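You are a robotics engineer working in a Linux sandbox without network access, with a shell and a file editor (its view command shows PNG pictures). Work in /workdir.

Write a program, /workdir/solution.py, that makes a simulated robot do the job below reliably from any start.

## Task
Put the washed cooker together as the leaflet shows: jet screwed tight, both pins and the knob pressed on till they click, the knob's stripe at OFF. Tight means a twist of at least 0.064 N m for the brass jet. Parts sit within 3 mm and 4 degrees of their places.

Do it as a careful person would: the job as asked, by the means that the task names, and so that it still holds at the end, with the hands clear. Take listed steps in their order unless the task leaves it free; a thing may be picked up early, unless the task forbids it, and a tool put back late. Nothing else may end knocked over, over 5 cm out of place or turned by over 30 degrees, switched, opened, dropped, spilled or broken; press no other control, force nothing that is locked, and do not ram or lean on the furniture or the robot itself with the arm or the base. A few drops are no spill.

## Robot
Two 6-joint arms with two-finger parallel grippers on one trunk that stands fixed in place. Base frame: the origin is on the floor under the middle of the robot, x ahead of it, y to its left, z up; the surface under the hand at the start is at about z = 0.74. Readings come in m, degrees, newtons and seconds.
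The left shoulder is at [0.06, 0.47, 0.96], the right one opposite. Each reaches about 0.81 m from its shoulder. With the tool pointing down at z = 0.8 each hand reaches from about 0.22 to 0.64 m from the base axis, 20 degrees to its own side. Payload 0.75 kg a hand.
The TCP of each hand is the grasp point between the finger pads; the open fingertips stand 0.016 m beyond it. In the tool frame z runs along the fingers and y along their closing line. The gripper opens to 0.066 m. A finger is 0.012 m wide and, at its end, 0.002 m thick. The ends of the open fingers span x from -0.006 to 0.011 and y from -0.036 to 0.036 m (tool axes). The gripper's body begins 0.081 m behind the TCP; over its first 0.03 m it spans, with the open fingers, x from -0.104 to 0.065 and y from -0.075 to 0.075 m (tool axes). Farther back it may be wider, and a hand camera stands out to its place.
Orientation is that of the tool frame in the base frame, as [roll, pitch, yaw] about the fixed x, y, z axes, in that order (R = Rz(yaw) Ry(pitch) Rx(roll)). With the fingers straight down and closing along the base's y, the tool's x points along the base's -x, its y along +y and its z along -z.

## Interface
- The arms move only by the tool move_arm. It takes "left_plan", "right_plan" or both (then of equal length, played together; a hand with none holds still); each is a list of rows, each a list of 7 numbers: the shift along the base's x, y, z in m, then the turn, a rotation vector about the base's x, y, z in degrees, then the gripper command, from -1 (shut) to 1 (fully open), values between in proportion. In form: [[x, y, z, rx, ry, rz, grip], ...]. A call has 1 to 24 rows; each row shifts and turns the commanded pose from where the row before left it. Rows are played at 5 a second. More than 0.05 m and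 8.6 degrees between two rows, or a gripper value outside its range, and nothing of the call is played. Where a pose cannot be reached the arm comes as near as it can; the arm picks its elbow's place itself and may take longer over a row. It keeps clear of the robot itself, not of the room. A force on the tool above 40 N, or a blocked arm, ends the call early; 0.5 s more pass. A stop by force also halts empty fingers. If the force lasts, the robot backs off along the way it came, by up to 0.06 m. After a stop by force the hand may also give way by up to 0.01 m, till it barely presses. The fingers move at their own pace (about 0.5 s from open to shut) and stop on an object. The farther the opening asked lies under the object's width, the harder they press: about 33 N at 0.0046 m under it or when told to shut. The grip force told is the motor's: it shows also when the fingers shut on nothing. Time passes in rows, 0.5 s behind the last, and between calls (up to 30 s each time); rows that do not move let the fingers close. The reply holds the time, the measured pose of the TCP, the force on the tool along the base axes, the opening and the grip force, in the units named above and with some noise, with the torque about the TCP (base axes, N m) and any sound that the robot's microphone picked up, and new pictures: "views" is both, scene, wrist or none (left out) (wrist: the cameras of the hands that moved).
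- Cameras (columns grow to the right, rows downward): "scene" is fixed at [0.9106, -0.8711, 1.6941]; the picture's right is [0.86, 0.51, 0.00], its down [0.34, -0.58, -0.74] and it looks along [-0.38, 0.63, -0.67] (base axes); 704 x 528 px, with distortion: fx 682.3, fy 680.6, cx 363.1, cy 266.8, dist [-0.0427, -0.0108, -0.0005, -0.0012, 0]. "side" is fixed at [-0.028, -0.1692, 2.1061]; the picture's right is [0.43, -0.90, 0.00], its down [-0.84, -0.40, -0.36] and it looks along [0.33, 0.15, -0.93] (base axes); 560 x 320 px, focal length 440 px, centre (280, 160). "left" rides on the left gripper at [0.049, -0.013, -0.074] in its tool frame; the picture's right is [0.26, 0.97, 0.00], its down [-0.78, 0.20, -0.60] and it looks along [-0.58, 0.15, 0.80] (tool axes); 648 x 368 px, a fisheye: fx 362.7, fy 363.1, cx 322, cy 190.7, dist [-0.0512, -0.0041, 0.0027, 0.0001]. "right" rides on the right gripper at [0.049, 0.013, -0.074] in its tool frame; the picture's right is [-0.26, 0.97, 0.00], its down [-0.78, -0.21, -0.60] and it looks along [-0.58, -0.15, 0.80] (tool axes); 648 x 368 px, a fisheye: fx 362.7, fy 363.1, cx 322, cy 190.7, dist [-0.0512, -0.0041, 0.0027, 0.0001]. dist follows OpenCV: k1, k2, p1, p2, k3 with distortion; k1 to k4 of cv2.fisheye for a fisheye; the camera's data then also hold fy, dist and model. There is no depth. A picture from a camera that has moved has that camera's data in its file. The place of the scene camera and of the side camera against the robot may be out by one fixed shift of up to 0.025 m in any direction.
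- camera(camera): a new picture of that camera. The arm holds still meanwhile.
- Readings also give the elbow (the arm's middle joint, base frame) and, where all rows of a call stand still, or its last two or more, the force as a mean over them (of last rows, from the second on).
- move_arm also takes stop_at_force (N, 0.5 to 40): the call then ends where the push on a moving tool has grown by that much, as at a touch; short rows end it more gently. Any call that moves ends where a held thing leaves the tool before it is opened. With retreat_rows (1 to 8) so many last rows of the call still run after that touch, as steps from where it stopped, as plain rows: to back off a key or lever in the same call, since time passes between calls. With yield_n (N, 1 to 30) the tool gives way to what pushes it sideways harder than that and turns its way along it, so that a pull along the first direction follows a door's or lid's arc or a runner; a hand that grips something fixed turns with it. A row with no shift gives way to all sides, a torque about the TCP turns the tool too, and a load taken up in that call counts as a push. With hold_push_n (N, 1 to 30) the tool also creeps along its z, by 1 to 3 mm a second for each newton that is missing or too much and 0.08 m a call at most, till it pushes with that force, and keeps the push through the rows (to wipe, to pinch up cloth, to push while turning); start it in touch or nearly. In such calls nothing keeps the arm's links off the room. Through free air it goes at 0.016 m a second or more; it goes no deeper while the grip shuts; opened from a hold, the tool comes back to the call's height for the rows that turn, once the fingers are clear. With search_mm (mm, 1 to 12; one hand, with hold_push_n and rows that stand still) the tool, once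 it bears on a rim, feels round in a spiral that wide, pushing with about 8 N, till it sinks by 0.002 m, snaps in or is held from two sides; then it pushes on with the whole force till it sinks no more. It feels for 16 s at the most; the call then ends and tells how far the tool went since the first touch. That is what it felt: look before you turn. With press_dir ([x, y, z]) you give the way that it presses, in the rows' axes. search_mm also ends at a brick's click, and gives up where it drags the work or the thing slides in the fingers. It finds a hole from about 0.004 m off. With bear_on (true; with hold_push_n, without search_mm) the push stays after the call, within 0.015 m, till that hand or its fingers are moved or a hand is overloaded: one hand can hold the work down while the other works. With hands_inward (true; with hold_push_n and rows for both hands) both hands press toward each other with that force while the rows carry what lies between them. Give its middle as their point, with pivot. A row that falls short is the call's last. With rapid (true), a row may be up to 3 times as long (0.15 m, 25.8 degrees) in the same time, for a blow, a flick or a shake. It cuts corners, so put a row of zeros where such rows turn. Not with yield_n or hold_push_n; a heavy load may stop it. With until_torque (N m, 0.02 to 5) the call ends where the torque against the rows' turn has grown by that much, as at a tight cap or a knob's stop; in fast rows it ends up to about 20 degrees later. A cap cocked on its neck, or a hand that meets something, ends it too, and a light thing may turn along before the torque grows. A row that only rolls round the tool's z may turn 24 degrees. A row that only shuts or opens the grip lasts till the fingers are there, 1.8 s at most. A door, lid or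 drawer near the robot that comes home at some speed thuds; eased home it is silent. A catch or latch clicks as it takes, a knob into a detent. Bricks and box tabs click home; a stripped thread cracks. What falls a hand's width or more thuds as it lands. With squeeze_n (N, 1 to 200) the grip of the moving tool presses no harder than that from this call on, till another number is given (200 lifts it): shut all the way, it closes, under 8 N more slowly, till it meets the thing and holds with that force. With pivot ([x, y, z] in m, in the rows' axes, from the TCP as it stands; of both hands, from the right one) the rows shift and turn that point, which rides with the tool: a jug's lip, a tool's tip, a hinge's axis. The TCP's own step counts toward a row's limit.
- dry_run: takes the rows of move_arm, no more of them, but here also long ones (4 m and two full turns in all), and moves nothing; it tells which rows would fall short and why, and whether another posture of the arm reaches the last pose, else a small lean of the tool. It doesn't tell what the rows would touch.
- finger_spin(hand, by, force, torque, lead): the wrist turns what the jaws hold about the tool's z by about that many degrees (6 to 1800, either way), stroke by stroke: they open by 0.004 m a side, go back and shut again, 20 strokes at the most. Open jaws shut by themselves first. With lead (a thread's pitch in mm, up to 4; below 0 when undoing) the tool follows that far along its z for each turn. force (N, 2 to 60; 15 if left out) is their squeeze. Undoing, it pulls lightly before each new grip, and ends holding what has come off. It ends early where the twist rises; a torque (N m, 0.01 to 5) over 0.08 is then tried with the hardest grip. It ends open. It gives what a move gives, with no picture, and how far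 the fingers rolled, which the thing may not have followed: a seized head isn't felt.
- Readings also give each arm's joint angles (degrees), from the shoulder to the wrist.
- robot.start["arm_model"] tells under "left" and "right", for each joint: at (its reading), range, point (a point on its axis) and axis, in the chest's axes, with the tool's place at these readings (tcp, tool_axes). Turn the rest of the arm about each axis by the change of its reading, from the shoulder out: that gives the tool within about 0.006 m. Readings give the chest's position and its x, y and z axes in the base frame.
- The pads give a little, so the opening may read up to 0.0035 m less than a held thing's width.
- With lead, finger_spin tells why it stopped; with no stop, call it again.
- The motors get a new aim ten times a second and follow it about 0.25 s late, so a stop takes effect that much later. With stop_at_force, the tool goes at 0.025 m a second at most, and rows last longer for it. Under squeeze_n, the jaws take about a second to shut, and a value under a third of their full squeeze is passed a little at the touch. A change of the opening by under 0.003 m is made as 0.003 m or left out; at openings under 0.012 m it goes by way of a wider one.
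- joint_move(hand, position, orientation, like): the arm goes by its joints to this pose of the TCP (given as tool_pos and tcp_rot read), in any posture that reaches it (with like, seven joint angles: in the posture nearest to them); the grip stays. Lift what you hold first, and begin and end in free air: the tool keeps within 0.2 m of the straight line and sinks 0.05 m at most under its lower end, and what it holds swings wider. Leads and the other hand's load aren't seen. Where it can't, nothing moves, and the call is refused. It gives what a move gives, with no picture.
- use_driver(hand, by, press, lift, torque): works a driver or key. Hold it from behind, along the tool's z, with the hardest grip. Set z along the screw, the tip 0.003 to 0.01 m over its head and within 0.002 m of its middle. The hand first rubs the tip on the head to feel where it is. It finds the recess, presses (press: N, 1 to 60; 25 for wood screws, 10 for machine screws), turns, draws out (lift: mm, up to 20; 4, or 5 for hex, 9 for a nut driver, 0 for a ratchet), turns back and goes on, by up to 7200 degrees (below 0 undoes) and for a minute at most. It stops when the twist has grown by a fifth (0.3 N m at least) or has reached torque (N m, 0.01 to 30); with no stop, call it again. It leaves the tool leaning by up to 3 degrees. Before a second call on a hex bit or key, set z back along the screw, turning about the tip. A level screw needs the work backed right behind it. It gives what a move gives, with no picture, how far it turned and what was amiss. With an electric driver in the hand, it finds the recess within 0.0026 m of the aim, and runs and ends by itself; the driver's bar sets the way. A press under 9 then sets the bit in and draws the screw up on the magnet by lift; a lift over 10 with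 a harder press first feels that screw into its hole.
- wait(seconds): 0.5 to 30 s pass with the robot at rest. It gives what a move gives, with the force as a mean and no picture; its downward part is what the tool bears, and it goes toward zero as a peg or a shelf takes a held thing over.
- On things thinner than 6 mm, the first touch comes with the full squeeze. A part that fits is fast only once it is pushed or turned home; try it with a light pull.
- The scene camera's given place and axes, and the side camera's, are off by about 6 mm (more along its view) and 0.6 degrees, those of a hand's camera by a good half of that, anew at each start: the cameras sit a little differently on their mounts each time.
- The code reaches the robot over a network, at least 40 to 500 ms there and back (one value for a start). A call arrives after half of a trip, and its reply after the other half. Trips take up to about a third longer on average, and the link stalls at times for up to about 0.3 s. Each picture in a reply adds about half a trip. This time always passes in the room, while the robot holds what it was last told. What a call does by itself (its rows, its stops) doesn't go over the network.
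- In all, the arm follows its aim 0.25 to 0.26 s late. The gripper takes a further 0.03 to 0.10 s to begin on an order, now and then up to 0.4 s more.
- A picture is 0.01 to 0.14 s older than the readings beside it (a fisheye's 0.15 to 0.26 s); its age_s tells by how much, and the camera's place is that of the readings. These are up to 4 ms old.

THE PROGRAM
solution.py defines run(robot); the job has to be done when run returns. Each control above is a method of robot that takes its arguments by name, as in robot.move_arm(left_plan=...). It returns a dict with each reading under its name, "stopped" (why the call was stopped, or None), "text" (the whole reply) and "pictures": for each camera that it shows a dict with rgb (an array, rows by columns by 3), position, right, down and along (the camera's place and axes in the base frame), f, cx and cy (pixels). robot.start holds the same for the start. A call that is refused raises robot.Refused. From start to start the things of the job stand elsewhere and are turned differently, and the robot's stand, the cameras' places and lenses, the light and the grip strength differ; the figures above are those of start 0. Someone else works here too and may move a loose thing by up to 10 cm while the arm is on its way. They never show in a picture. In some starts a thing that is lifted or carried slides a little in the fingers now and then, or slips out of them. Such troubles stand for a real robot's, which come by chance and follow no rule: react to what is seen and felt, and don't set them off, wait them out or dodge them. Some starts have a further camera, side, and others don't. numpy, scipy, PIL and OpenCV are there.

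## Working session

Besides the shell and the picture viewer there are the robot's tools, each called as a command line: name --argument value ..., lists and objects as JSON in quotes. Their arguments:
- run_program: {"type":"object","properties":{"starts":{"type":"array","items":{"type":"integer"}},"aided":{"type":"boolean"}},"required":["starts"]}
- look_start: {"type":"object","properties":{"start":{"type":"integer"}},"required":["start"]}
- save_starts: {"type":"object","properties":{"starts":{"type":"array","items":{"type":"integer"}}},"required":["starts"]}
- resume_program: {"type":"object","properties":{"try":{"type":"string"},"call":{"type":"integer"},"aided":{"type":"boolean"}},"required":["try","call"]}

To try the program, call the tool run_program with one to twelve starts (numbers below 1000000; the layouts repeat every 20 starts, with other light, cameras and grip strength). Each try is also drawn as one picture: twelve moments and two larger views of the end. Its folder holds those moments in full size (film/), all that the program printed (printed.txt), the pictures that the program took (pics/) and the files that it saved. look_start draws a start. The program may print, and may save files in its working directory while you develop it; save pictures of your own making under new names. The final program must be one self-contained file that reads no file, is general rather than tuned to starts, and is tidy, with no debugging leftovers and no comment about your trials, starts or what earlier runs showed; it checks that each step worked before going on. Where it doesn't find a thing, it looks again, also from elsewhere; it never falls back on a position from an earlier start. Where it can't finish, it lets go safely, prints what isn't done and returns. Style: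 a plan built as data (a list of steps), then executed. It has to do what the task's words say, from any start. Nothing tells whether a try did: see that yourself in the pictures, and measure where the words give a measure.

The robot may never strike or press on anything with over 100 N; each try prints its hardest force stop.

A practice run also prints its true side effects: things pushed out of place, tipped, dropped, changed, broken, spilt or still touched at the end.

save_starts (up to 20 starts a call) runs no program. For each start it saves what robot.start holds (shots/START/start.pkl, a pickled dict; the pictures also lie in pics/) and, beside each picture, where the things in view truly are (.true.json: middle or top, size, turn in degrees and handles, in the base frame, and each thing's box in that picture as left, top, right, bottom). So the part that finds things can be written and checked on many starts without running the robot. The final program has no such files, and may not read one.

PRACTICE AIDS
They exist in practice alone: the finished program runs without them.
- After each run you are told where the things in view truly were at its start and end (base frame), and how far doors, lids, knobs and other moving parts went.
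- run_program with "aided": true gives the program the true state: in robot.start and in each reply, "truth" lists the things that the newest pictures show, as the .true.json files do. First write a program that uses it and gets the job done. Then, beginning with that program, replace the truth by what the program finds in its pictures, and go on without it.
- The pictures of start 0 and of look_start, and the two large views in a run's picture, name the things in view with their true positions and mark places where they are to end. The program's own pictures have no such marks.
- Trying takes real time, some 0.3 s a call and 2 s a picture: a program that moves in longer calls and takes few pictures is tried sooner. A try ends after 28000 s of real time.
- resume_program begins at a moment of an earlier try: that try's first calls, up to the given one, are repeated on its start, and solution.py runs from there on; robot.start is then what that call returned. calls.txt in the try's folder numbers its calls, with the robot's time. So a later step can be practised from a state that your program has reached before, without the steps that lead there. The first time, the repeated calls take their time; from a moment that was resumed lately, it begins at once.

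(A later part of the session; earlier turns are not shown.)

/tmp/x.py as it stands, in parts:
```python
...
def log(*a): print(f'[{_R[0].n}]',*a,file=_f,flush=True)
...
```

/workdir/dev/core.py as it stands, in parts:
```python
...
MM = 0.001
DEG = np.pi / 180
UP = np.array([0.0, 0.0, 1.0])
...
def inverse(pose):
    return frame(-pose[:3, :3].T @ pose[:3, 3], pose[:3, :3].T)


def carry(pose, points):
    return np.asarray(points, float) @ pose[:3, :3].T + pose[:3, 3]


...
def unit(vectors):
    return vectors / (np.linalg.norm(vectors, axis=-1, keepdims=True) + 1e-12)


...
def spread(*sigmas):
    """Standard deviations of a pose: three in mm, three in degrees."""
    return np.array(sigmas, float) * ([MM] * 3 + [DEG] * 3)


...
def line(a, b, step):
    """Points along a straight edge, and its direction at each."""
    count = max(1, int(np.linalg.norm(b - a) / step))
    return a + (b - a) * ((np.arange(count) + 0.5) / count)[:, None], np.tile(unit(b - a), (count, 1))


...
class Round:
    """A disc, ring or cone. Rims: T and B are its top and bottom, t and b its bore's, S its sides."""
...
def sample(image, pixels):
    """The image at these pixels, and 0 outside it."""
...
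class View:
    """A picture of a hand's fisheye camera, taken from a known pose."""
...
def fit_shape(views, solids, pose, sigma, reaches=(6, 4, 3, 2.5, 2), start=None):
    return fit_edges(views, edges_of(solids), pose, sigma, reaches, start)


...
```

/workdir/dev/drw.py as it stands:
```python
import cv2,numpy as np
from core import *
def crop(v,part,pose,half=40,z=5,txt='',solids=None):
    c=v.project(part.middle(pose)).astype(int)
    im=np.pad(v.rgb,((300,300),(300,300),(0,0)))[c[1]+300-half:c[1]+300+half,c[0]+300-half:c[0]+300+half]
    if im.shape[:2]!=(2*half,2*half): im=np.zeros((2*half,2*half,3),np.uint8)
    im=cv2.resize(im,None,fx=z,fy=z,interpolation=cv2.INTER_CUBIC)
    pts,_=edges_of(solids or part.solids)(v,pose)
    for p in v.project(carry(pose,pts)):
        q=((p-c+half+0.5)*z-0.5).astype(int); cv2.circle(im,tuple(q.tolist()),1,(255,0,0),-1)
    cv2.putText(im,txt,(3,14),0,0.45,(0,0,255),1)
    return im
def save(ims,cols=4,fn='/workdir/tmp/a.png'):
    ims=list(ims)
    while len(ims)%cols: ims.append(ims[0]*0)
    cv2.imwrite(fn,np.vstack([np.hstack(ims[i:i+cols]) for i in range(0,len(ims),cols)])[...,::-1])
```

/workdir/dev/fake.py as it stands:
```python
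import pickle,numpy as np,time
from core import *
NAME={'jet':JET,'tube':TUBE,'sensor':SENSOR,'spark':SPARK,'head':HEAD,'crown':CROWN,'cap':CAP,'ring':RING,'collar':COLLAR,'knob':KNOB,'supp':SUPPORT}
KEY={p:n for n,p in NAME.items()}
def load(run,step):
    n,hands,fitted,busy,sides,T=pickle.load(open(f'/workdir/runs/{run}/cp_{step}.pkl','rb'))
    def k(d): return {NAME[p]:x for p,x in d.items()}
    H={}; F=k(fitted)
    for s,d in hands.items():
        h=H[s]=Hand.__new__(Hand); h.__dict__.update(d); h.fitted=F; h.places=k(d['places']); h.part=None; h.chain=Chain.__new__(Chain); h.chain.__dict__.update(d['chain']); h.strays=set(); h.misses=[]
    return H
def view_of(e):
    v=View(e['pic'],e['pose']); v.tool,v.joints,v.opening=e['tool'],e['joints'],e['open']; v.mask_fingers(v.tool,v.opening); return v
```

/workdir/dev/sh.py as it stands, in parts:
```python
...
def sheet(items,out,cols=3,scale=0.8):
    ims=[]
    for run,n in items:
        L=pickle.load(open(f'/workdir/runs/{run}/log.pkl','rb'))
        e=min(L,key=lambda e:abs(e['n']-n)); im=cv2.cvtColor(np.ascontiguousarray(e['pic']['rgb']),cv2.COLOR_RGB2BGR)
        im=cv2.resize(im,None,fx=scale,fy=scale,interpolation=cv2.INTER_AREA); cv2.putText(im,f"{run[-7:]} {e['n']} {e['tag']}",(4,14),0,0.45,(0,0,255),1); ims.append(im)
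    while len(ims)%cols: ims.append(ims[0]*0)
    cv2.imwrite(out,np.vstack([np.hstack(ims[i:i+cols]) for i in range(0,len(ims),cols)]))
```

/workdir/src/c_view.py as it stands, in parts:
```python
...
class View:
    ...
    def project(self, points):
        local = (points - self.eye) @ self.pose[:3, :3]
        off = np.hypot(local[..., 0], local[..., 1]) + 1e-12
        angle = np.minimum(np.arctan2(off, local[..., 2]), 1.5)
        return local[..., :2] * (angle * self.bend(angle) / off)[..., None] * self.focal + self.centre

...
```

```bash
cd /workdir; for s in 37 41 42; do echo == $s; sed -n '/STEP/,$p' runs/040_start$s/log.txt | cut -c1-210; done
```

```text
== 37
[86] STEP tube 187s
[86]   truth {'centre': [0.661, -0.437, 0.752], 'yaw': 84.0, 'tilt': 90, 'foot_top_z': [0.734, 0.77]}
[89]     spot False 0.15 0.29 at [ 643.1 -423.1  745.4] tilt 0 2
[89]     spot True 0.66 0.66 at [ 647.6 -430.5  751.2] tilt 90 -6
[92]     spot False 0.15 0.27 at [ 656.2 -430.9  736.6] tilt 0 -123
[92]     spot True 0.58 0.58 at [ 680.9 -433.6  751.2] tilt 90 174
[92]   found right [ 680.9 -433.6  751.2] T-err [13.9 -3.  17.2] Ttilt 90 looks 2
[92]   leg 90 right (array([ -60., -110.,    0.]), 0, 'right') (-60,) 7s
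[92]   pick lean -60 azimuth -6 radial 3 facing -43 radial 46
[96]   settle 3 [-0.5 -0.1 -0.2 -0.1 -0.  -0.1]
[105]   sink [ 0.   0.   1.5 -0.  -0.  -0.2] F [-9.8, -0.3, 3.4] 93/0.60 154/0.57
[112]   held [-0.8 -0.3 -0.9 -0.1 -0.2 -0.1] 111/0.63 32/0.18 33/0.18 21 open 23.2 T-err [14.2 -3.2 17.9] Ttilt 91
[115]   held [-0.   0.2  0.7 -0.2  0.3 -0.3] 134/0.59 77/0.35 88/0.41 21 open 23.2 T-err [-0.3  0.6  1.1] Ttilt 179
[115]   see_cooker True [ 0.2  0.   0.   0.   0.  -0.2] 264/0.76
[118]   settle 3 [ 0.3 -0.7 -0.4  0.  -0.  -0. ]
[120]   sink [ 2.  -0.3  1.3  0.6 -0.4 -0.2] F [7.0, 1.8, 5.7] T-seat [ -57.5 -111.    17.9] yaw 87 Ttilt 179
[120]   before let go [-112.3  -54.2   18.7] push 0.0
[123]   left T-seat [ -57.5 -111.    17.9] yaw 87 Ttilt 179 -> T-seat [ -57.5 -111.    17.9] yaw 87 Ttilt 179
[123]   truth {'centre': [0.446, -0.137, 0.827], 'yaw': 1.0, 'tilt': 179, 'foot_top_z': [0.81, 0.845]}
[126]     spot False 0.60 0.60 at [ 447.9 -132.6  806.3] tilt 0 101
[126]   found right [ 447.9 -132.6  806.3] T-err [ 0.5  0.9 -3.7] Ttilt 179 looks 1
[126]   leg 17 right seat (15,) 1s
[126]   pick lean 15 azimuth 36 radial 41 facing 41 radial 46
[128]   settle 1 [-0.2  0.4  1.   0.   0.2  0.2]
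[134]   sink [-0.2 -1.1  1.2  0.5 -0.5 -0.5] F [1.7, 0.6, 3.2] 121/0.60 203/0.59
[141]   held [-0.2 -0.5 -0.7  0.2 -0.1 -0. ] 153/0.67 1 open 23.9 T-err [ 0.1  0.7 -0.9] Ttilt 180
[144]   held [ 0.  0. -0.  0.  0. -0.] 148/0.65 61/0.27 60/0.26 21 open 23.9 T-err [ 0.7  0.5 -1. ] Ttilt 179
[144]   see_cooker True [-0.1 -0.2  0.   0.   0.   0.3] 181/0.74
[151]   settle 7 [ 0.5  0.1 -0.4  0.1 -0.1  0.1]
[159]   sink [ 0.3  0.4  0.5  0.3 -0.1  0.1] F [3.8, 3.1, 1.8] T-seat [-0.7 -0.7  1.9] yaw 92 Ttilt 179
[159]   before let go [0.3 0.1 0.5] push 0.0
[162]   left T-seat [-0.7 -0.7  1.9] yaw 92 Ttilt 179 -> T-seat [0.4 0.3 2.9] yaw 92 Ttilt 179
[168]   inspect [0.7 0.4 0.3] [ 0.  -0.8 -0. ] 230/0.73 cooker 216/0.73 192/0. | T-seat [0.4 0.3 2.9] yaw 92 Ttilt 179
[170] END 408s
== 41
[86] STEP collar 170s
[90]   find_cooker left [ 0.2 -0.1  0.   0.   0.  -0. ]
[90]   truth {'centre': [0.373, 0.41, 0.748], 'yaw': -88.0, 'tilt': 0, 'foot_top_z': [0.744, 0.753]}
[93]     spot False 0.86 0.86 at [374.4 408.1 743.6] tilt 0 40
[93]   found left [374.4 408.1 743.6] T-err [-3.2 -0.7 -0.4] Ttilt 0 looks 1
[93]   leg 47 left seat (15,) 1s
[93]   pick lean 15 azimuth -60 radial -11 facing -61 radial -59
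[96]   settle 2 [-0.5  0.8 -0.1  0.1  0.1  0.1]
[101]   sink [-1.4 -0.3 -0.3  0.   0.1  0. ] F [-3.0, 0.9, 3.8] 197/0.85 388/0.85
[108]   held [-1.   0.2 -0.4  0.   0.2 -0. ] 186/0.81 1 open 48.8 T-err [-3.3 -0.7  0.5] Ttilt 0
[111]   DROP collar 0.3 [375.4 260.2 850.2]
[111]   RECOVER  dropped 
[114]   again collar 1
[114]   truth {'centre': [0.379, 0.264, 0.76], 'yaw': -90.0, 'tilt': 0, 'foot_top_z': [0.756, 0.765]}
[117]     spot False 0.13 0.17 at [394.8 245.6 742.9] tilt 0 27
[117]     spot True 0.14 0.18 at [397.7 246.  746.4] tilt 16 144
[123]     guesses 0 0.13 [] 1s
[123]     guesses 1 0.13 [] 5s
[135]     guesses 0 0.35 [] 2s
[135]     guesses 1 0.35 [] 18s
[138]     guesses 0 0.22 [] 0s
[138]     guesses 1 0.22 [] 4s
[156]     guesses 0 0.35 [([393, 254, 747], 0)] 3s
[159]     spot False 0.13 0.18 at [395.6 247.5 742.4] tilt 0 -110
[159]     spot True 0.13 0.18 at [396.4 247.9 748.5] tilt 18 86
[159]     guesses 1 0.35 [([393, 254, 746], 3), ([339, -14, 757], 53), ([547, 169, 762], 43)] 26s
[162]     spot False 0.12 0.17 at [396.1 247.3 741.1] tilt 0 -142
[162]     spot True 0.13 0.19 at [397.8 245.7 742.4] tilt 15 136
[165]     spot False 0.07 0.12 at [340.5 -41.1 740.5] tilt 0 157
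[165]     spot True 0.09 0.15 at [338.6 -42.9 744.4] tilt 27 93
[168]     spot False 0.06 0.15 at [530.7 175.8 742.5] tilt 0 -67
[168]     spot True 0.08 0.19 at [520.2 177.2 753.7] tilt 29 -115
[171]     guesses 0 0.22 [] 0s
[171]     guesses 1 0.22 [] 4s
[171]   RECOVER  the knob collar is not to be seen 
[174]   again collar 2
[174]   truth {'centre': [0.379, 0.264, 0.76], 'yaw': -90.0, 'tilt': 0, 'foot_top_z': [0.756, 0.765]}
[186]     guesses 0 0.35 [] 2s
[186]     guesses 1 0.35 [] 19s
[189]     guesses 0 0.22 [] 0s
[189]     guesses 1 0.22 [] 4s
[207]     guesses 0 0.35 [([393, 255, 747], 0)] 3s
[210]     spot False 0.13 0.18 at [396.1 247.5 742.3] tilt 0 11
[210]     spot True 0.13 0.17 at [394.1 248.7 745.5] tilt 10 -33
[210]     guesses 1 0.35 [([393, 254, 746], 3), ([546, 169, 762], 41), ([338, -39, 757], 50)] 26s
[213]     spot False 0.12 0.17 at [396.3 247.4 741.3] tilt 0 -129
[213]     spot True 0.14 0.18 at [395.6 248.3 743.1] tilt 4 -21
[216]     spot False 0.06 0.17 at [517.3 171.3 744.1] tilt 0 -14
[216]     spot True 0.08 0.19 at [517.6 173.4 757.7] tilt 24 -150
[219]     spot False 0.07 0.14 at [342.  -49.5 737.4] tilt 0 152
[219]     spot True 0.07 0.14 at [341.7 -50.6 737.9] tilt 14 132
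[222]     guesses 0 0.22 [] 0s
[222]     guesses 1 0.22 [] 4s
[222]   RECOVER  the knob collar is not to be seen 
[227] END 631s
== 42
[86] STEP head 169s
[86]   truth {'centre': [0.299, -0.293, 0.755], 'yaw': -89.0, 'tilt': 0, 'foot_top_z': [0.744, 0.767]}
[89]     spot False 0.67 0.67 at [ 297.9 -293.7  743.2] tilt 0 -95
[89]   found right [ 297.9 -293.7  743.2] T-err [-1.2  0.  -0.8] Ttilt 0 looks 1
[89]   leg 4 right seat (0,) 1s
[89]   pick lean 0 azimuth 36 radial 37 facing 48 radial 48
[93]   settle 3 [-0.5 -0.8 -0.  -0.1 -0.  -0.1]
[98]   sink [ 0.5 -0.1 -0.4  0.1 -0.4  0.1] F [1.7, 1.0, 2.5] 179/0.54 359/0.55
[105]   held [ 0.3 -0.  -0.  -0.1 -0.4  0. ] 138/0.49 50/0.16 136/0.48 21 open 46.8 T-err [-1.2  0.2  0.7] Ttilt 0
[108]   DROP head 0.3 [ 308.9 -274.6  850.6]
[108]   RECOVER  dropped 
[111]   again head 1
[111]   truth {'centre': [0.309, -0.276, 0.761], 'yaw': -88.0, 'tilt': 9, 'foot_top_z': [0.743, 0.778]}
[114]     spot False 0.46 0.48 at [ 308.7 -276.6  746.9] tilt 0 -79
[114]     spot True 0.74 0.74 at [ 307.9 -274.2  748.6] tilt 9 -90
[114]   found right [ 307.9 -274.2  748.6] T-err [-1.2  2.5  5.6] Ttilt 9 looks 1
[114]   leg 16 right seat (0,) 1s
[114]   pick lean 0 azimuth 90 radial 38 facing 48 radial 48
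[116]   settle 1 [ 0.1  0.1  0.4 -0.2 -0.  -0.1]
[124]   sink [-0.3  0.   1.   0.1 -0.2  0.3] F [0.6, 1.3, 2.6] 237/0.72 455/0.70
[131]   held [ 0.7 -0.1 -0.4  0.2  0.5 -0. ] 148/0.53 44/0.14 71/0.24 21 open 47.3 T-err [0.1 1.2 6. ] Ttilt 9
[134]   held [ 0.1  0.  -0.  -0.   0.1  0. ] 133/0.47 46/0.15 45/0.14 21 open 47.3 T-err [-0.8 -0.5  1.7] Ttilt 1
[134]   see_cooker True [-0.3  0.4  0.   0.   0.   0.1] 97/0.74
[136]   settle 2 [-0.   0.3  0.3 -0.1 -0.1  0.1]
[146]   sink [ 0.4  0.7  1.2  0.4 -0.6  0.4] F [1.5, 0.9, 4.5] T-seat [0.3 1.  0.1] yaw -40 Ttilt 0
[146]   before let go [0.7 0.  1.2] push 0.0
[149]   left T-seat [0.3 1.  0.1] yaw -40 Ttilt 0 -> T-seat [0.3 1.  0.1] yaw -40 Ttilt 0
[155]   inspect [ 0.2  0.9 -0.3] [-0. -0. -0.] 397/0.61 cooker 155/0.60 125/0. | T-seat [0.3 1.  0.1] yaw -40 Ttilt 0
[155] STEP crown 311s
[155]   truth {'centre': [0.3, -0.395, 0.754], 'yaw': -89.0, 'tilt': 0, 'foot_top_z': [0.744, 0.765]}
[158]     spot False 0.88 0.88 at [ 300.4 -396.3  742.7] tilt 0 150
[158]   found right [ 300.4 -396.3  742.7] T-err [ 0.  -0.6 -1.3] Ttilt 0 looks 1
[158]   leg 13 right seat (0,) 1s
[158]   pick lean 0 azimuth 24 radial 17 facing 48 radial 48
[161]   settle 2 [ 0.3 -0.3  0.5  0.  -0.2 -0.1]
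[167]   sink [ 0.3 -0.  -0.5  0.1 -0.3 -0.2] F [1.0, 2.0, 3.5] 207/0.73 442/0.73
[174]   held [ 0.  -0.2 -0.1  0.1 -0.5 -0. ] 187/0.72 1 open 57.4 T-err [-0.2 -0.4 -0.6] Ttilt 0
[177]   DROP crown 0.5 [ 369.3 -217.6  851.6]
[177]   RECOVER  dropped 
[180]   again crown 1
[180]   truth {'centre': [0.363, -0.221, 0.778], 'yaw': -22.0, 'tilt': 67, 'foot_top_z': [0.727, 0.829]}
[183]     spot False 0.22 0.25 at [ 378.5 -212.4  741.4] tilt 0 -166
[183]     spot True 0.28 0.31 at [ 371.9 -209.1  753.2] tilt 17 -38
[189]     guesses 0 0.13 [([373, -210, 755], 0)] 1s
[192]     spot False 0.17 0.20 at [ 376.7 -210.4  743.3] tilt 0 -109
[192]     spot True 0.23 0.25 at [ 369.9 -213.   750.4] tilt 8 -20
[192]     guesses 1 0.13 [([366, -212, 761], 23)] 11s
[195]     spot False 0.21 0.24 at [ 380.4 -215.1  737.2] tilt 0 109
[195]     spot True 0.27 0.30 at [ 375.9 -208.2  740.2] tilt 12 -60
[207]     guesses 0 0.35 [] 3s
[207]     guesses 1 0.35 [] 28s
[210]     guesses 0 0.22 [] 1s
[210]     guesses 1 0.22 [] 6s
[228]     guesses 0 0.35 [] 4s
[228]     guesses 1 0.35 [([365, -214, 767], 26)] 39s
[231]     spot False 0.24 0.25 at [ 376.6 -210.5  739.3] tilt 0 4
[231]     spot True 0.28 0.31 at [ 375.1 -208.1  740.9] tilt 12 -56
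[234]     guesses 0 0.22 [] 1s
[234]     guesses 1 0.22 [] 5s
[234]   RECOVER  the burner crown is not to be seen 
[237]   again crown 2
[237]   truth {'centre': [0.363, -0.221, 0.778], 'yaw': -22.0, 'tilt': 67, 'foot_top_z': [0.727, 0.829]}
[249]     guesses 0 0.35 [] 3s
[249]     guesses 1 0.35 [] 28s
[252]     guesses 0 0.22 [] 1s
[252]     guesses 1 0.22 [] 6s
[270]     guesses 0 0.35 [] 4s
[270]     guesses 1 0.35 [([365, -214, 766], 24)] 37s
[273]     spot False 0.20 0.23 at [ 376.4 -210.3  741.4] tilt 0 -18
[273]     spot True 0.28 0.31 at [ 374.8 -208.5  740.1] tilt 12 -55
[276]     guesses 0 0.22 [] 0s
[276]     guesses 1 0.22 [] 5s
[276]   RECOVER  the burner crown is not to be seen 
[281] END 816s
```

View /workdir/runs/040_start37/film.png

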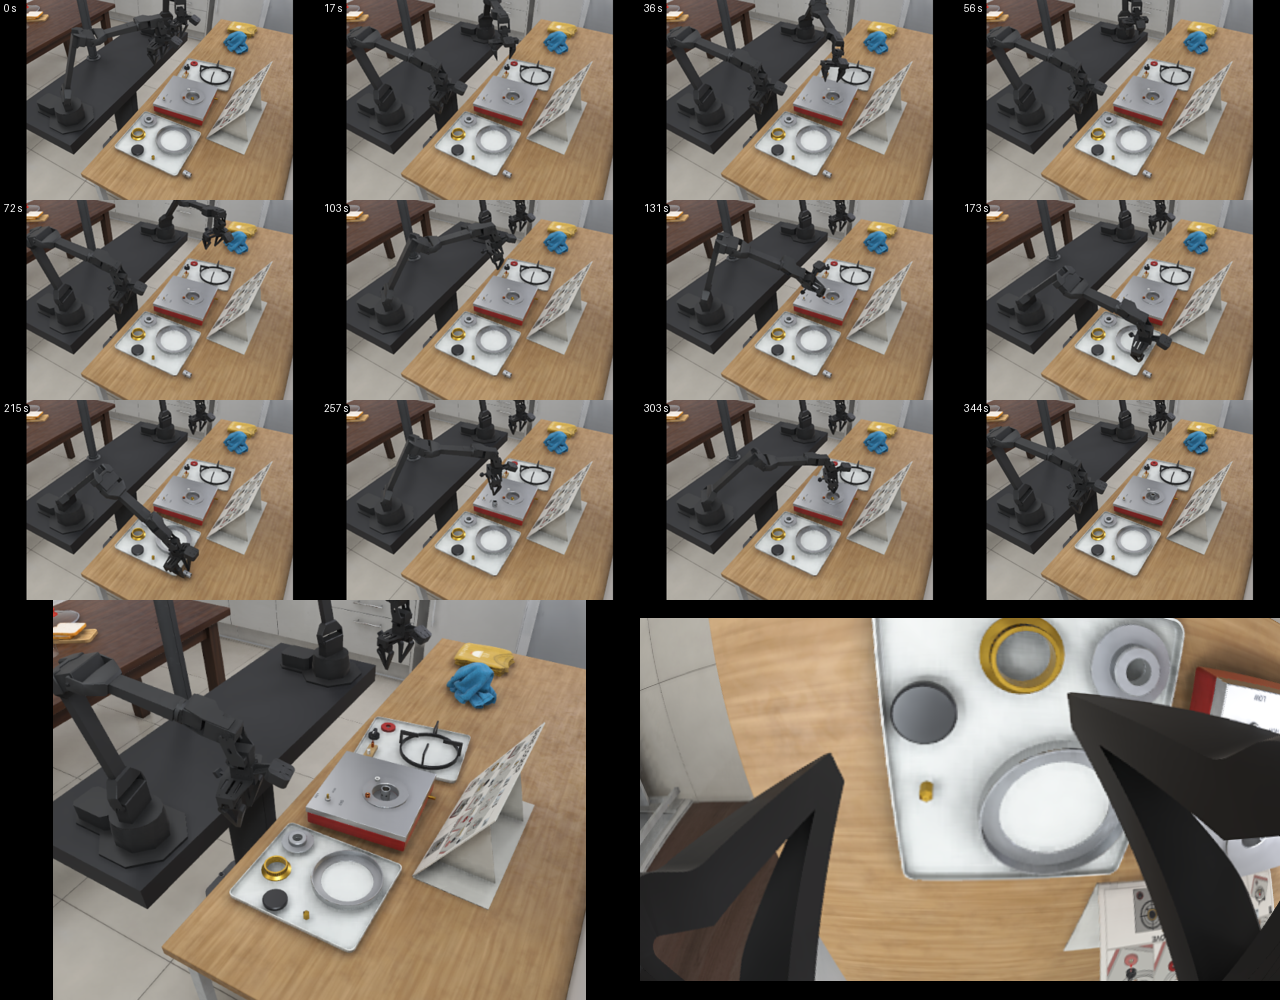

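```bash
cd /workdir/dev; python3 - <<'EOF'
import pickle,glob,cv2,numpy as np
from fake import *
L=pickle.load(open('/workdir/runs/040_start37/log.pkl','rb'))
ims=[]
def cut(e,pt,half=56,z=3):
    v=view_of(e); c=v.project(np.array(pt)).astype(int)
    im=np.pad(v.rgb,((300,300),(300,300),(0,0)))[c[1]+300-half:c[1]+300+half,c[0]+300-half:c[0]+300+half]
    im=cv2.resize(im,(336,336),interpolation=cv2.INTER_CUBIC); cv2.putText(im,f"{e['n']} {e['tag']}",(3,14),0,0.5,(255,0,0),1); return im
for e in L:
    if e['n']>=89 and e['n']<=166:
        t=e['truth']['tube']['centre']; ims.append(cut(e,np.array(t)+[0.002,0.004,-0.002],70 if e['tag'] in('pick','bring') else 56))
L=pickle.load(open('/workdir/runs/039_start30/log.pkl','rb'))
for e in L:
    if e['n']>=223 and e['tag']!='bring':
        t=e['truth']['tube']['centre']; ims.append(cut(e,np.array(t)+[0.002,0.004,-0.002],70 if e['tag'] in('pick','bring') else 56))
print(len(ims))
from drw import save
save(ims[:16],4)
EOF
```

```text
16
```

View /workdir/tmp/a.png

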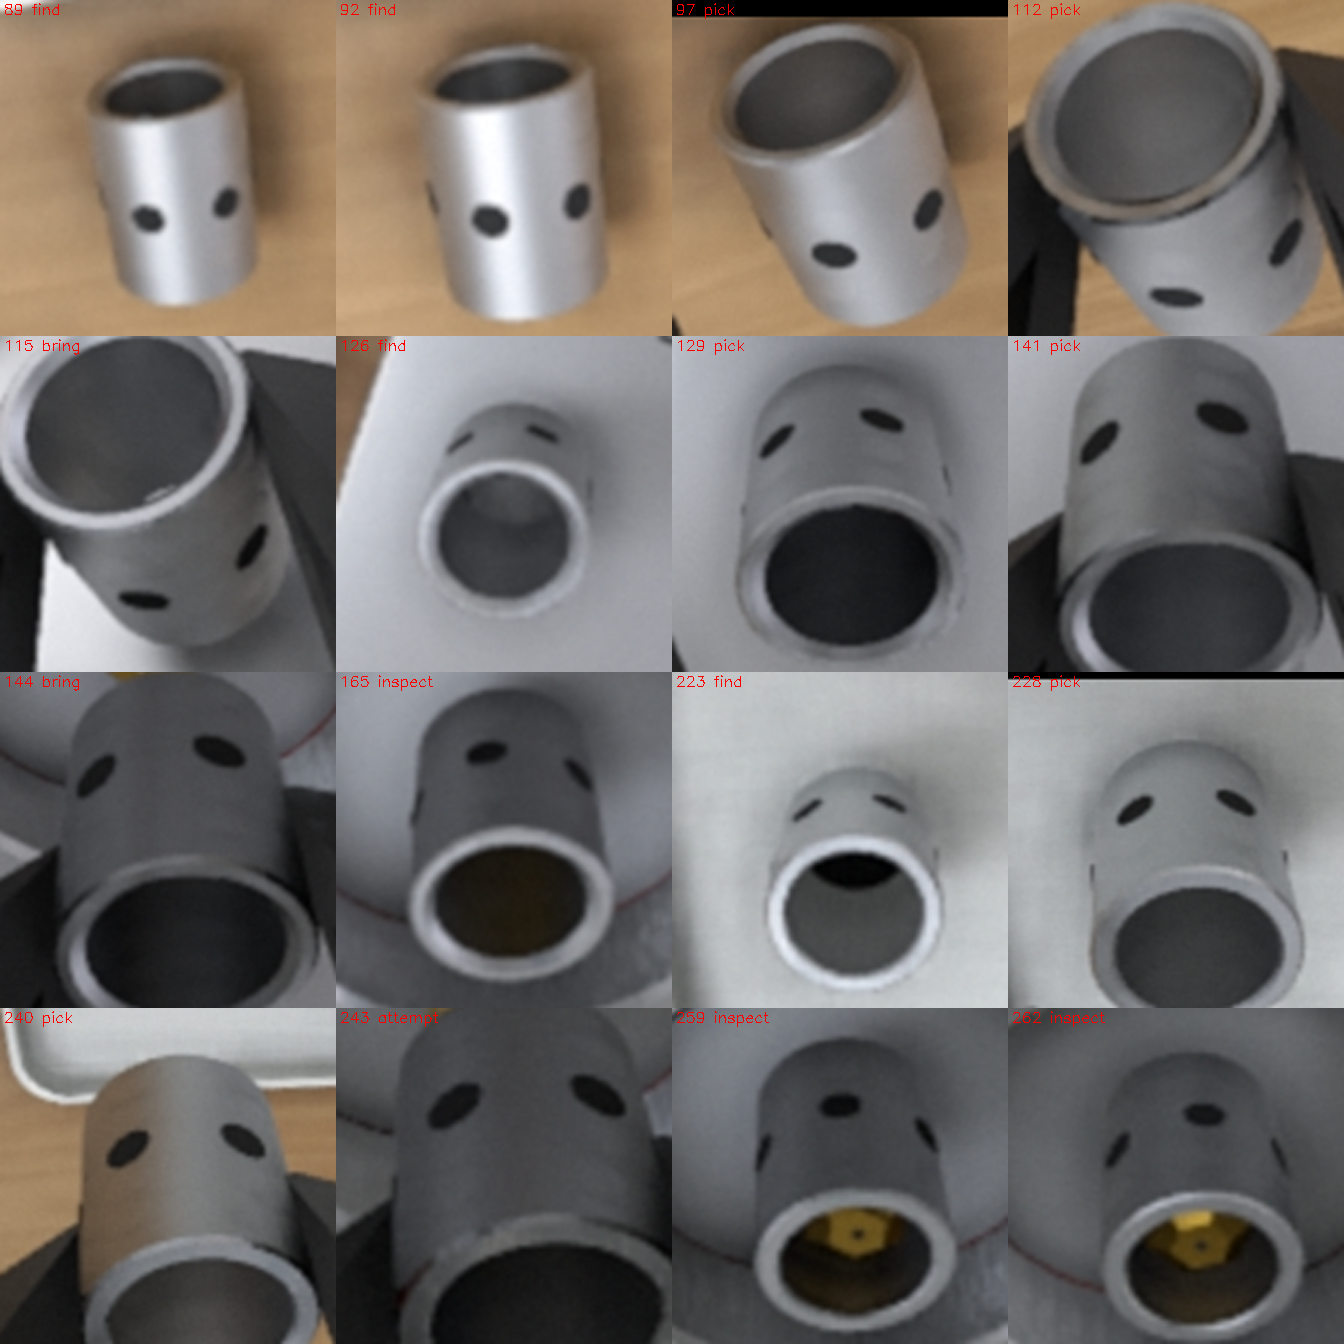

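```bash
cd /workdir/dev; cat ../src/*.py > core.py; python3 - <<'EOF'
import pickle,glob,cv2,numpy as np
from fake import *
from drw import *
np.set_printoptions(suppress=True,precision=1,linewidth=200)
def items(run):
    L=pickle.load(open(f'/workdir/runs/{run}/log.pkl','rb'))
    for i,e in enumerate(L):
        if e['step']!='tube': continue
        if e['part']=='tube': yield e,e['tool']@e['held']
        elif e['tag']=='pick' and 'tube' in e['places']: yield e,e['places']['tube']
        elif e['tag']=='find' and L[min(i+1,len(L)-1)]['tag']=='pick': yield e,L[i+1]['places']['tube']
L=pickle.load(open('/workdir/runs/040_start37/log.pkl','rb')); print(L[-1]['truth']['tube'])
L=pickle.load(open('/workdir/runs/039_start30/log.pkl','rb')); print(L[-1]['truth']['tube'])
rows=[]
for run in ('040_start37','039_start30','039_start38'):
    for e,pose in items(run):
        v=View(e['pic'],e['pose'])
        f=fit_shape([v],[Round(0,33.4,12.5,rims='TBS')],pose,spread(1,1,1,1,1,0),(5,4,3,2,2))
        r=np.linspace(7,14,57)*MM; a=np.arange(0,360,1.0)*DEG
        eye=carry(inverse(f.pose),v.eye); a0=np.arctan2(eye[1],eye[0])
        P=np.stack([r[:,None]*np.cos(a+a0),r[:,None]*np.sin(a+a0),np.full((57,360),33.4*MM)],-1)
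        im=sample(v.image,v.project(carry(f.pose,P))).clip(0,255).astype(np.uint8)
        im=cv2.resize(im,(420,171)); d=eye-33.4*MM*UP
        cv2.putText(im,f"{run[-2:]} {e['n']} d{np.linalg.norm(d)*1e3:.0f} a{np.arccos(unit(d)[2])/DEG:.0f}",(3,14),0,0.5,(255,0,0),1)
        for rr in (9.5,12.5): cv2.line(im,(0,int((rr-7)/7*171)),(8,int((rr-7)/7*171)),(255,0,0))
        rows.append(im)
save(rows,3)
EOF
```

```text
{'name': 'mixing tube', 'centre': [0.496, -0.022, 0.812], 'size': [0.025, 0.025, 0.034], 'yaw': 6.0, 'tilt': 179, 'foot_top_z': [0.795, 0.83]}
{'name': 'mixing tube', 'centre': [0.433, 0.029, 0.809], 'size': [0.025, 0.025, 0.034], 'yaw': -52.0, 'tilt': 0, 'foot_top_z': [0.792, 0.826]}
```

View /workdir/tmp/a.png

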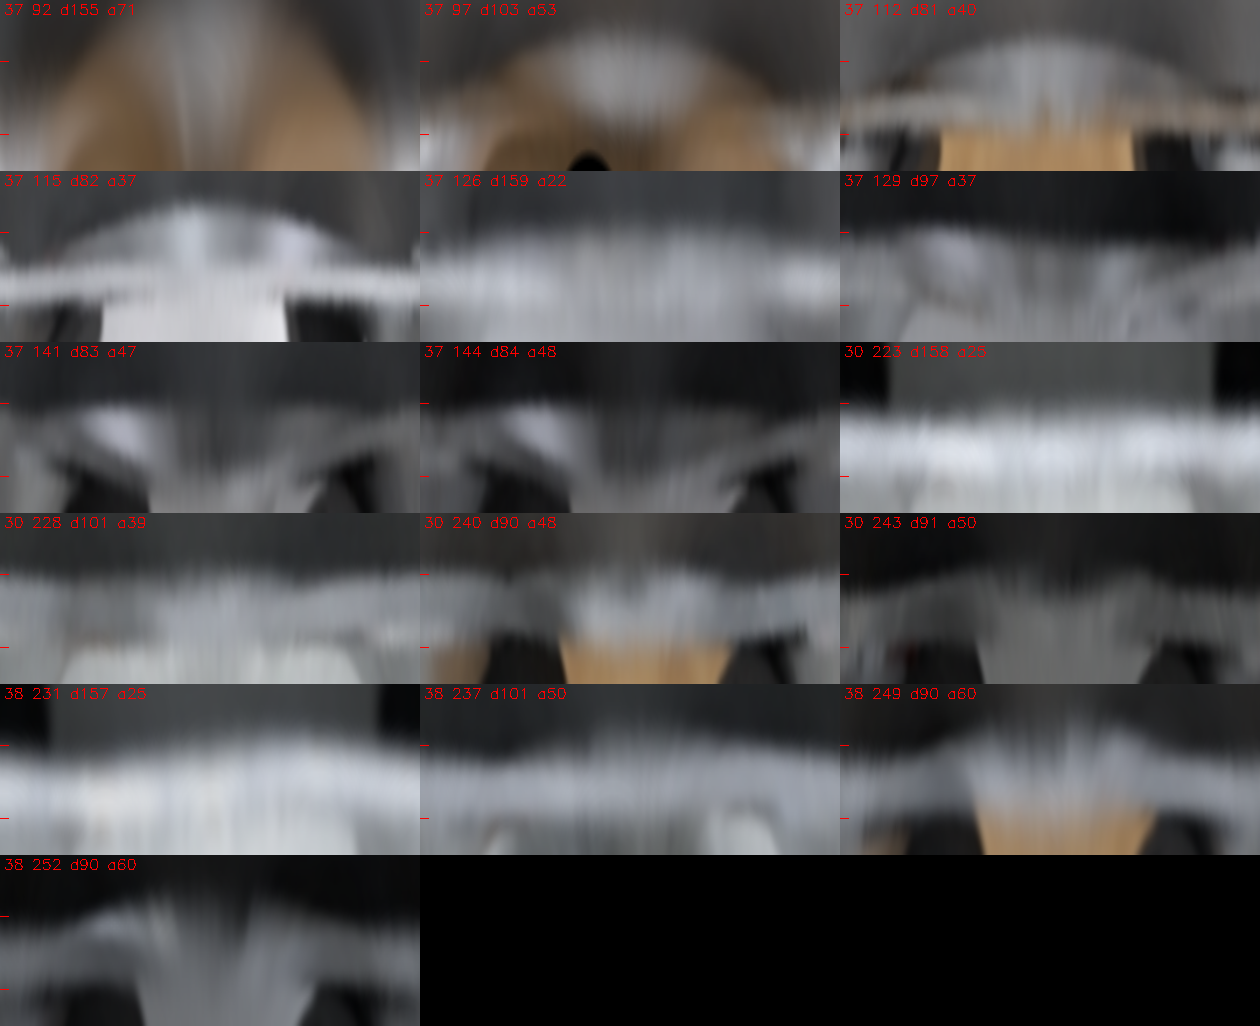

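```bash
cd /workdir; grep -l "left the tool\|slipped out" runs/*/log.txt runs/*/printed.txt 2>/dev/null; for r in 037_start24 037_start25 037_start38 036_start18; do echo == $r; grep -n -B4 -A5 "left the tool\|slipped out" runs/$r/log.txt | cut -c1-260 | head -16; done
```

```text
runs/024_start0/log.txt
runs/031_start0/log.txt
runs/031_start10/log.txt
runs/035_start3/log.txt
runs/036_start18/log.txt
runs/037_start24/log.txt
runs/037_start25/log.txt
runs/037_start28/log.txt
runs/037_start29/log.txt
runs/037_start38/log.txt
runs/038_start31/log.txt
runs/031_start0/printed.txt
runs/031_start10/printed.txt
runs/035_start3/printed.txt
runs/036_start18/printed.txt
runs/037_start24/printed.txt
runs/037_start25/printed.txt
runs/037_start28/printed.txt
runs/037_start29/printed.txt
runs/037_start38/printed.txt
== 037_start24
131-[462]   settle 3 [0.  0.2 0.3 0.  0.2 0.3]
132-[469]   sink [ 0.8  0.4  3.4  0.4 -0.2  0.2] F [-3.4, -4.0, 8.7] T-seat [1.3 0.1 0.1] yaw -31 Ttilt 3
133-[474]   held [ 1.2  0.   1.9 -0.   0.2  0. ] 185/0.69 1 open 46.1 T-err [-1.2 -0.  25. ] Ttilt 0
134-[474]   see_cooker True [0.1 0.  0.  0.  0.  0.1] 151/0.74
135:[475]    STOP stopped in row 1 (right hand): the held thing left the tool; the commanded pose 
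136:[475]   RECOVER  stopped in row 1 (right hand): the held thing left the tool; the commanded pose is now the {'name': 'burner head', 'centre': [0.505, 0.024, 0.818], 'size': [0.084, 0.084, 0.023], 'yaw': -119.0, 'tilt': 0, 'foot_top_z': [0.807, 0.83]}
137-[490]   found right [492.9  33.  807.2] T-err [-0.7  0.3  0.2] Ttilt 0 looks 4
138-[490]   pick lean 27 azimuth 48 radial 49 facing 50 radial 49
139-[496]   settle 5 [ 0.4  0.7 -0.6  0.3 -0.1 -0.1]
140-[501]   sink [-0.9 -0.5 -0.5  0.3 -0.1  0.2] F [1.5, 3.6, 2.9] 200/0.66 400/0.67
141-[506]     push 2.0 [ 0.5  0.1 11.3] rot [ 0.1  0.2 -0. ] F [-2.7, -2.8, -3.7] T-seat [ 0.4  1.1 11.1] yaw -31 Ttilt 0
== 037_start25
193-[659]   settle 7 [ 0.9  2.4 10.5  0.1 -0.   0. ]
194-[660]   sink [ 0.3  2.  51.3 -0.2  0.3  0.4] F [-1.7, -1.3, -3.9] T-seat [-1.7  1.  35.5] yaw 63 Ttilt 4
195-[665]   held [ 1.4 -0.4  9.1 -1.   3.8 -0.3] 18/0.23 28/0.27 26/0.29 21 open 1.2 T-err [1.6 1.4 5.4] Ttilt 4
196-[665]   see_cooker True [0.2 0.  0.  0.  0.  0.2] 282/0.67
197:[666]    STOP stopped in row 5 (right hand): the held thing left the tool; the commanded pose 
198:[666]   RECOVER  stopped in row 5 (right hand): the held thing left the tool; the commanded pose is now the {'name': 'drip ring', 'centre': [0.514, -0.021, 0.822], 'size': [0.174, 0.174, 0.018], 'yaw': -25.0, 'tilt': 2, 'foot_top_z': [0.809, 0.836]}
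199-[717]   RECOVER  the drip ring is not to be seen 
200-[756]   RECOVER  the drip ring is not to be seen 
201-[759] FAILED ring the drip ring could not be fitted
202-[759] STEP collar 1842s
203-[763]   find_cooker left [ 0.3 -1.9  0.   0.   0.  -0.1]
== 037_start38
256-[863]   sink [ 0.  -1.1  6.3 -0.4 -0.1  0.1] F [0.5, -0.2, 17.8] T-seat [ 49.7 193.5  -8.7] yaw -30 Ttilt 0
257-[868]   held [ 0.9 -0.8  0.5 -0.1  2.  -0.3] 114/0.57 92/0.52 140/0.69 21 open 10.9 T-err [-0.5  0.6  5.2] yaw 0 Ttilt 1
258-[868]   see_cooker False [0. 0. 0. 0. 0. 0.] 25/0.77
259-[871]   find_cooker left [-0.  -0.1  0.   0.   0.  -0.1]
260:[872]    STOP stopped in row 16 (left hand): the held thing left the tool; the commanded pose 
261:[872]   RECOVER  stopped in row 16 (left hand): the held thing left the tool; the commanded pose is now the {'name': 'spare cooker knob', 'centre': [0.367, -0.025, 0.823], 'size': [0.038, 0.038, 0.025], 'yaw': -34.0, 'tilt': 0, 'foot_top_z': [0.81, 0.835]}
262-[887]   found left [368.3 -26.5 809.3] T-err [ 1.2 -1.  -0.7] yaw -0 Ttilt 0 looks 4
263-[887]   RECOVER  the knob is out of reach 
264-[893]   found left [368.2 -26.4 809.5] T-err [ 1.1 -0.9 -0.5] yaw -0 Ttilt 0 looks 1
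265-[893]   RECOVER  the knob is out of reach 
266-[896] FAILED knob the knob could not be fitted
== 036_start18
16-[89]   pick lean 12 azimuth 36 radial 26 facing 98 radial 51
17-[93]   settle 3 [ 0.2  0.2 -1.   0.2 -0.  -0.1]
18-[99]   sink [ 0.9 -0.2  1.1 -0.1 -0.1 -0.9] F [-4.1, -3.5, 4.1] 72/0.62 242/0.69
19-[106]   held [-6.5 -0.3  0.7 -0.5  0.1 -3.5] 30/0.40 15/0.16 19/0.20 21 open 1.8 T-err [-1.2 -1.7  0.5] Ttilt 0
20:[107]    STOP stopped in row 8 (right hand): the held thing left the tool; the commanded pose 
21:[107]   RECOVER <run_path>.Setback: stopped in row 8 (right hand): the held thing left the tool; the commanded pose is now the measured one
22-[149]   RECOVER <run_path>.Setback: the drip ring is not to be seen
23-[182]   RECOVER <run_path>.Setback: the drip ring is not to be seen
24-[215]   RECOVER <run_path>.Setback: the drip ring is not to be seen
25-[248]   RECOVER <run_path>.Setback: the drip ring is not to be seen
26-[251] CRASH Traceback (most recent call last):
```

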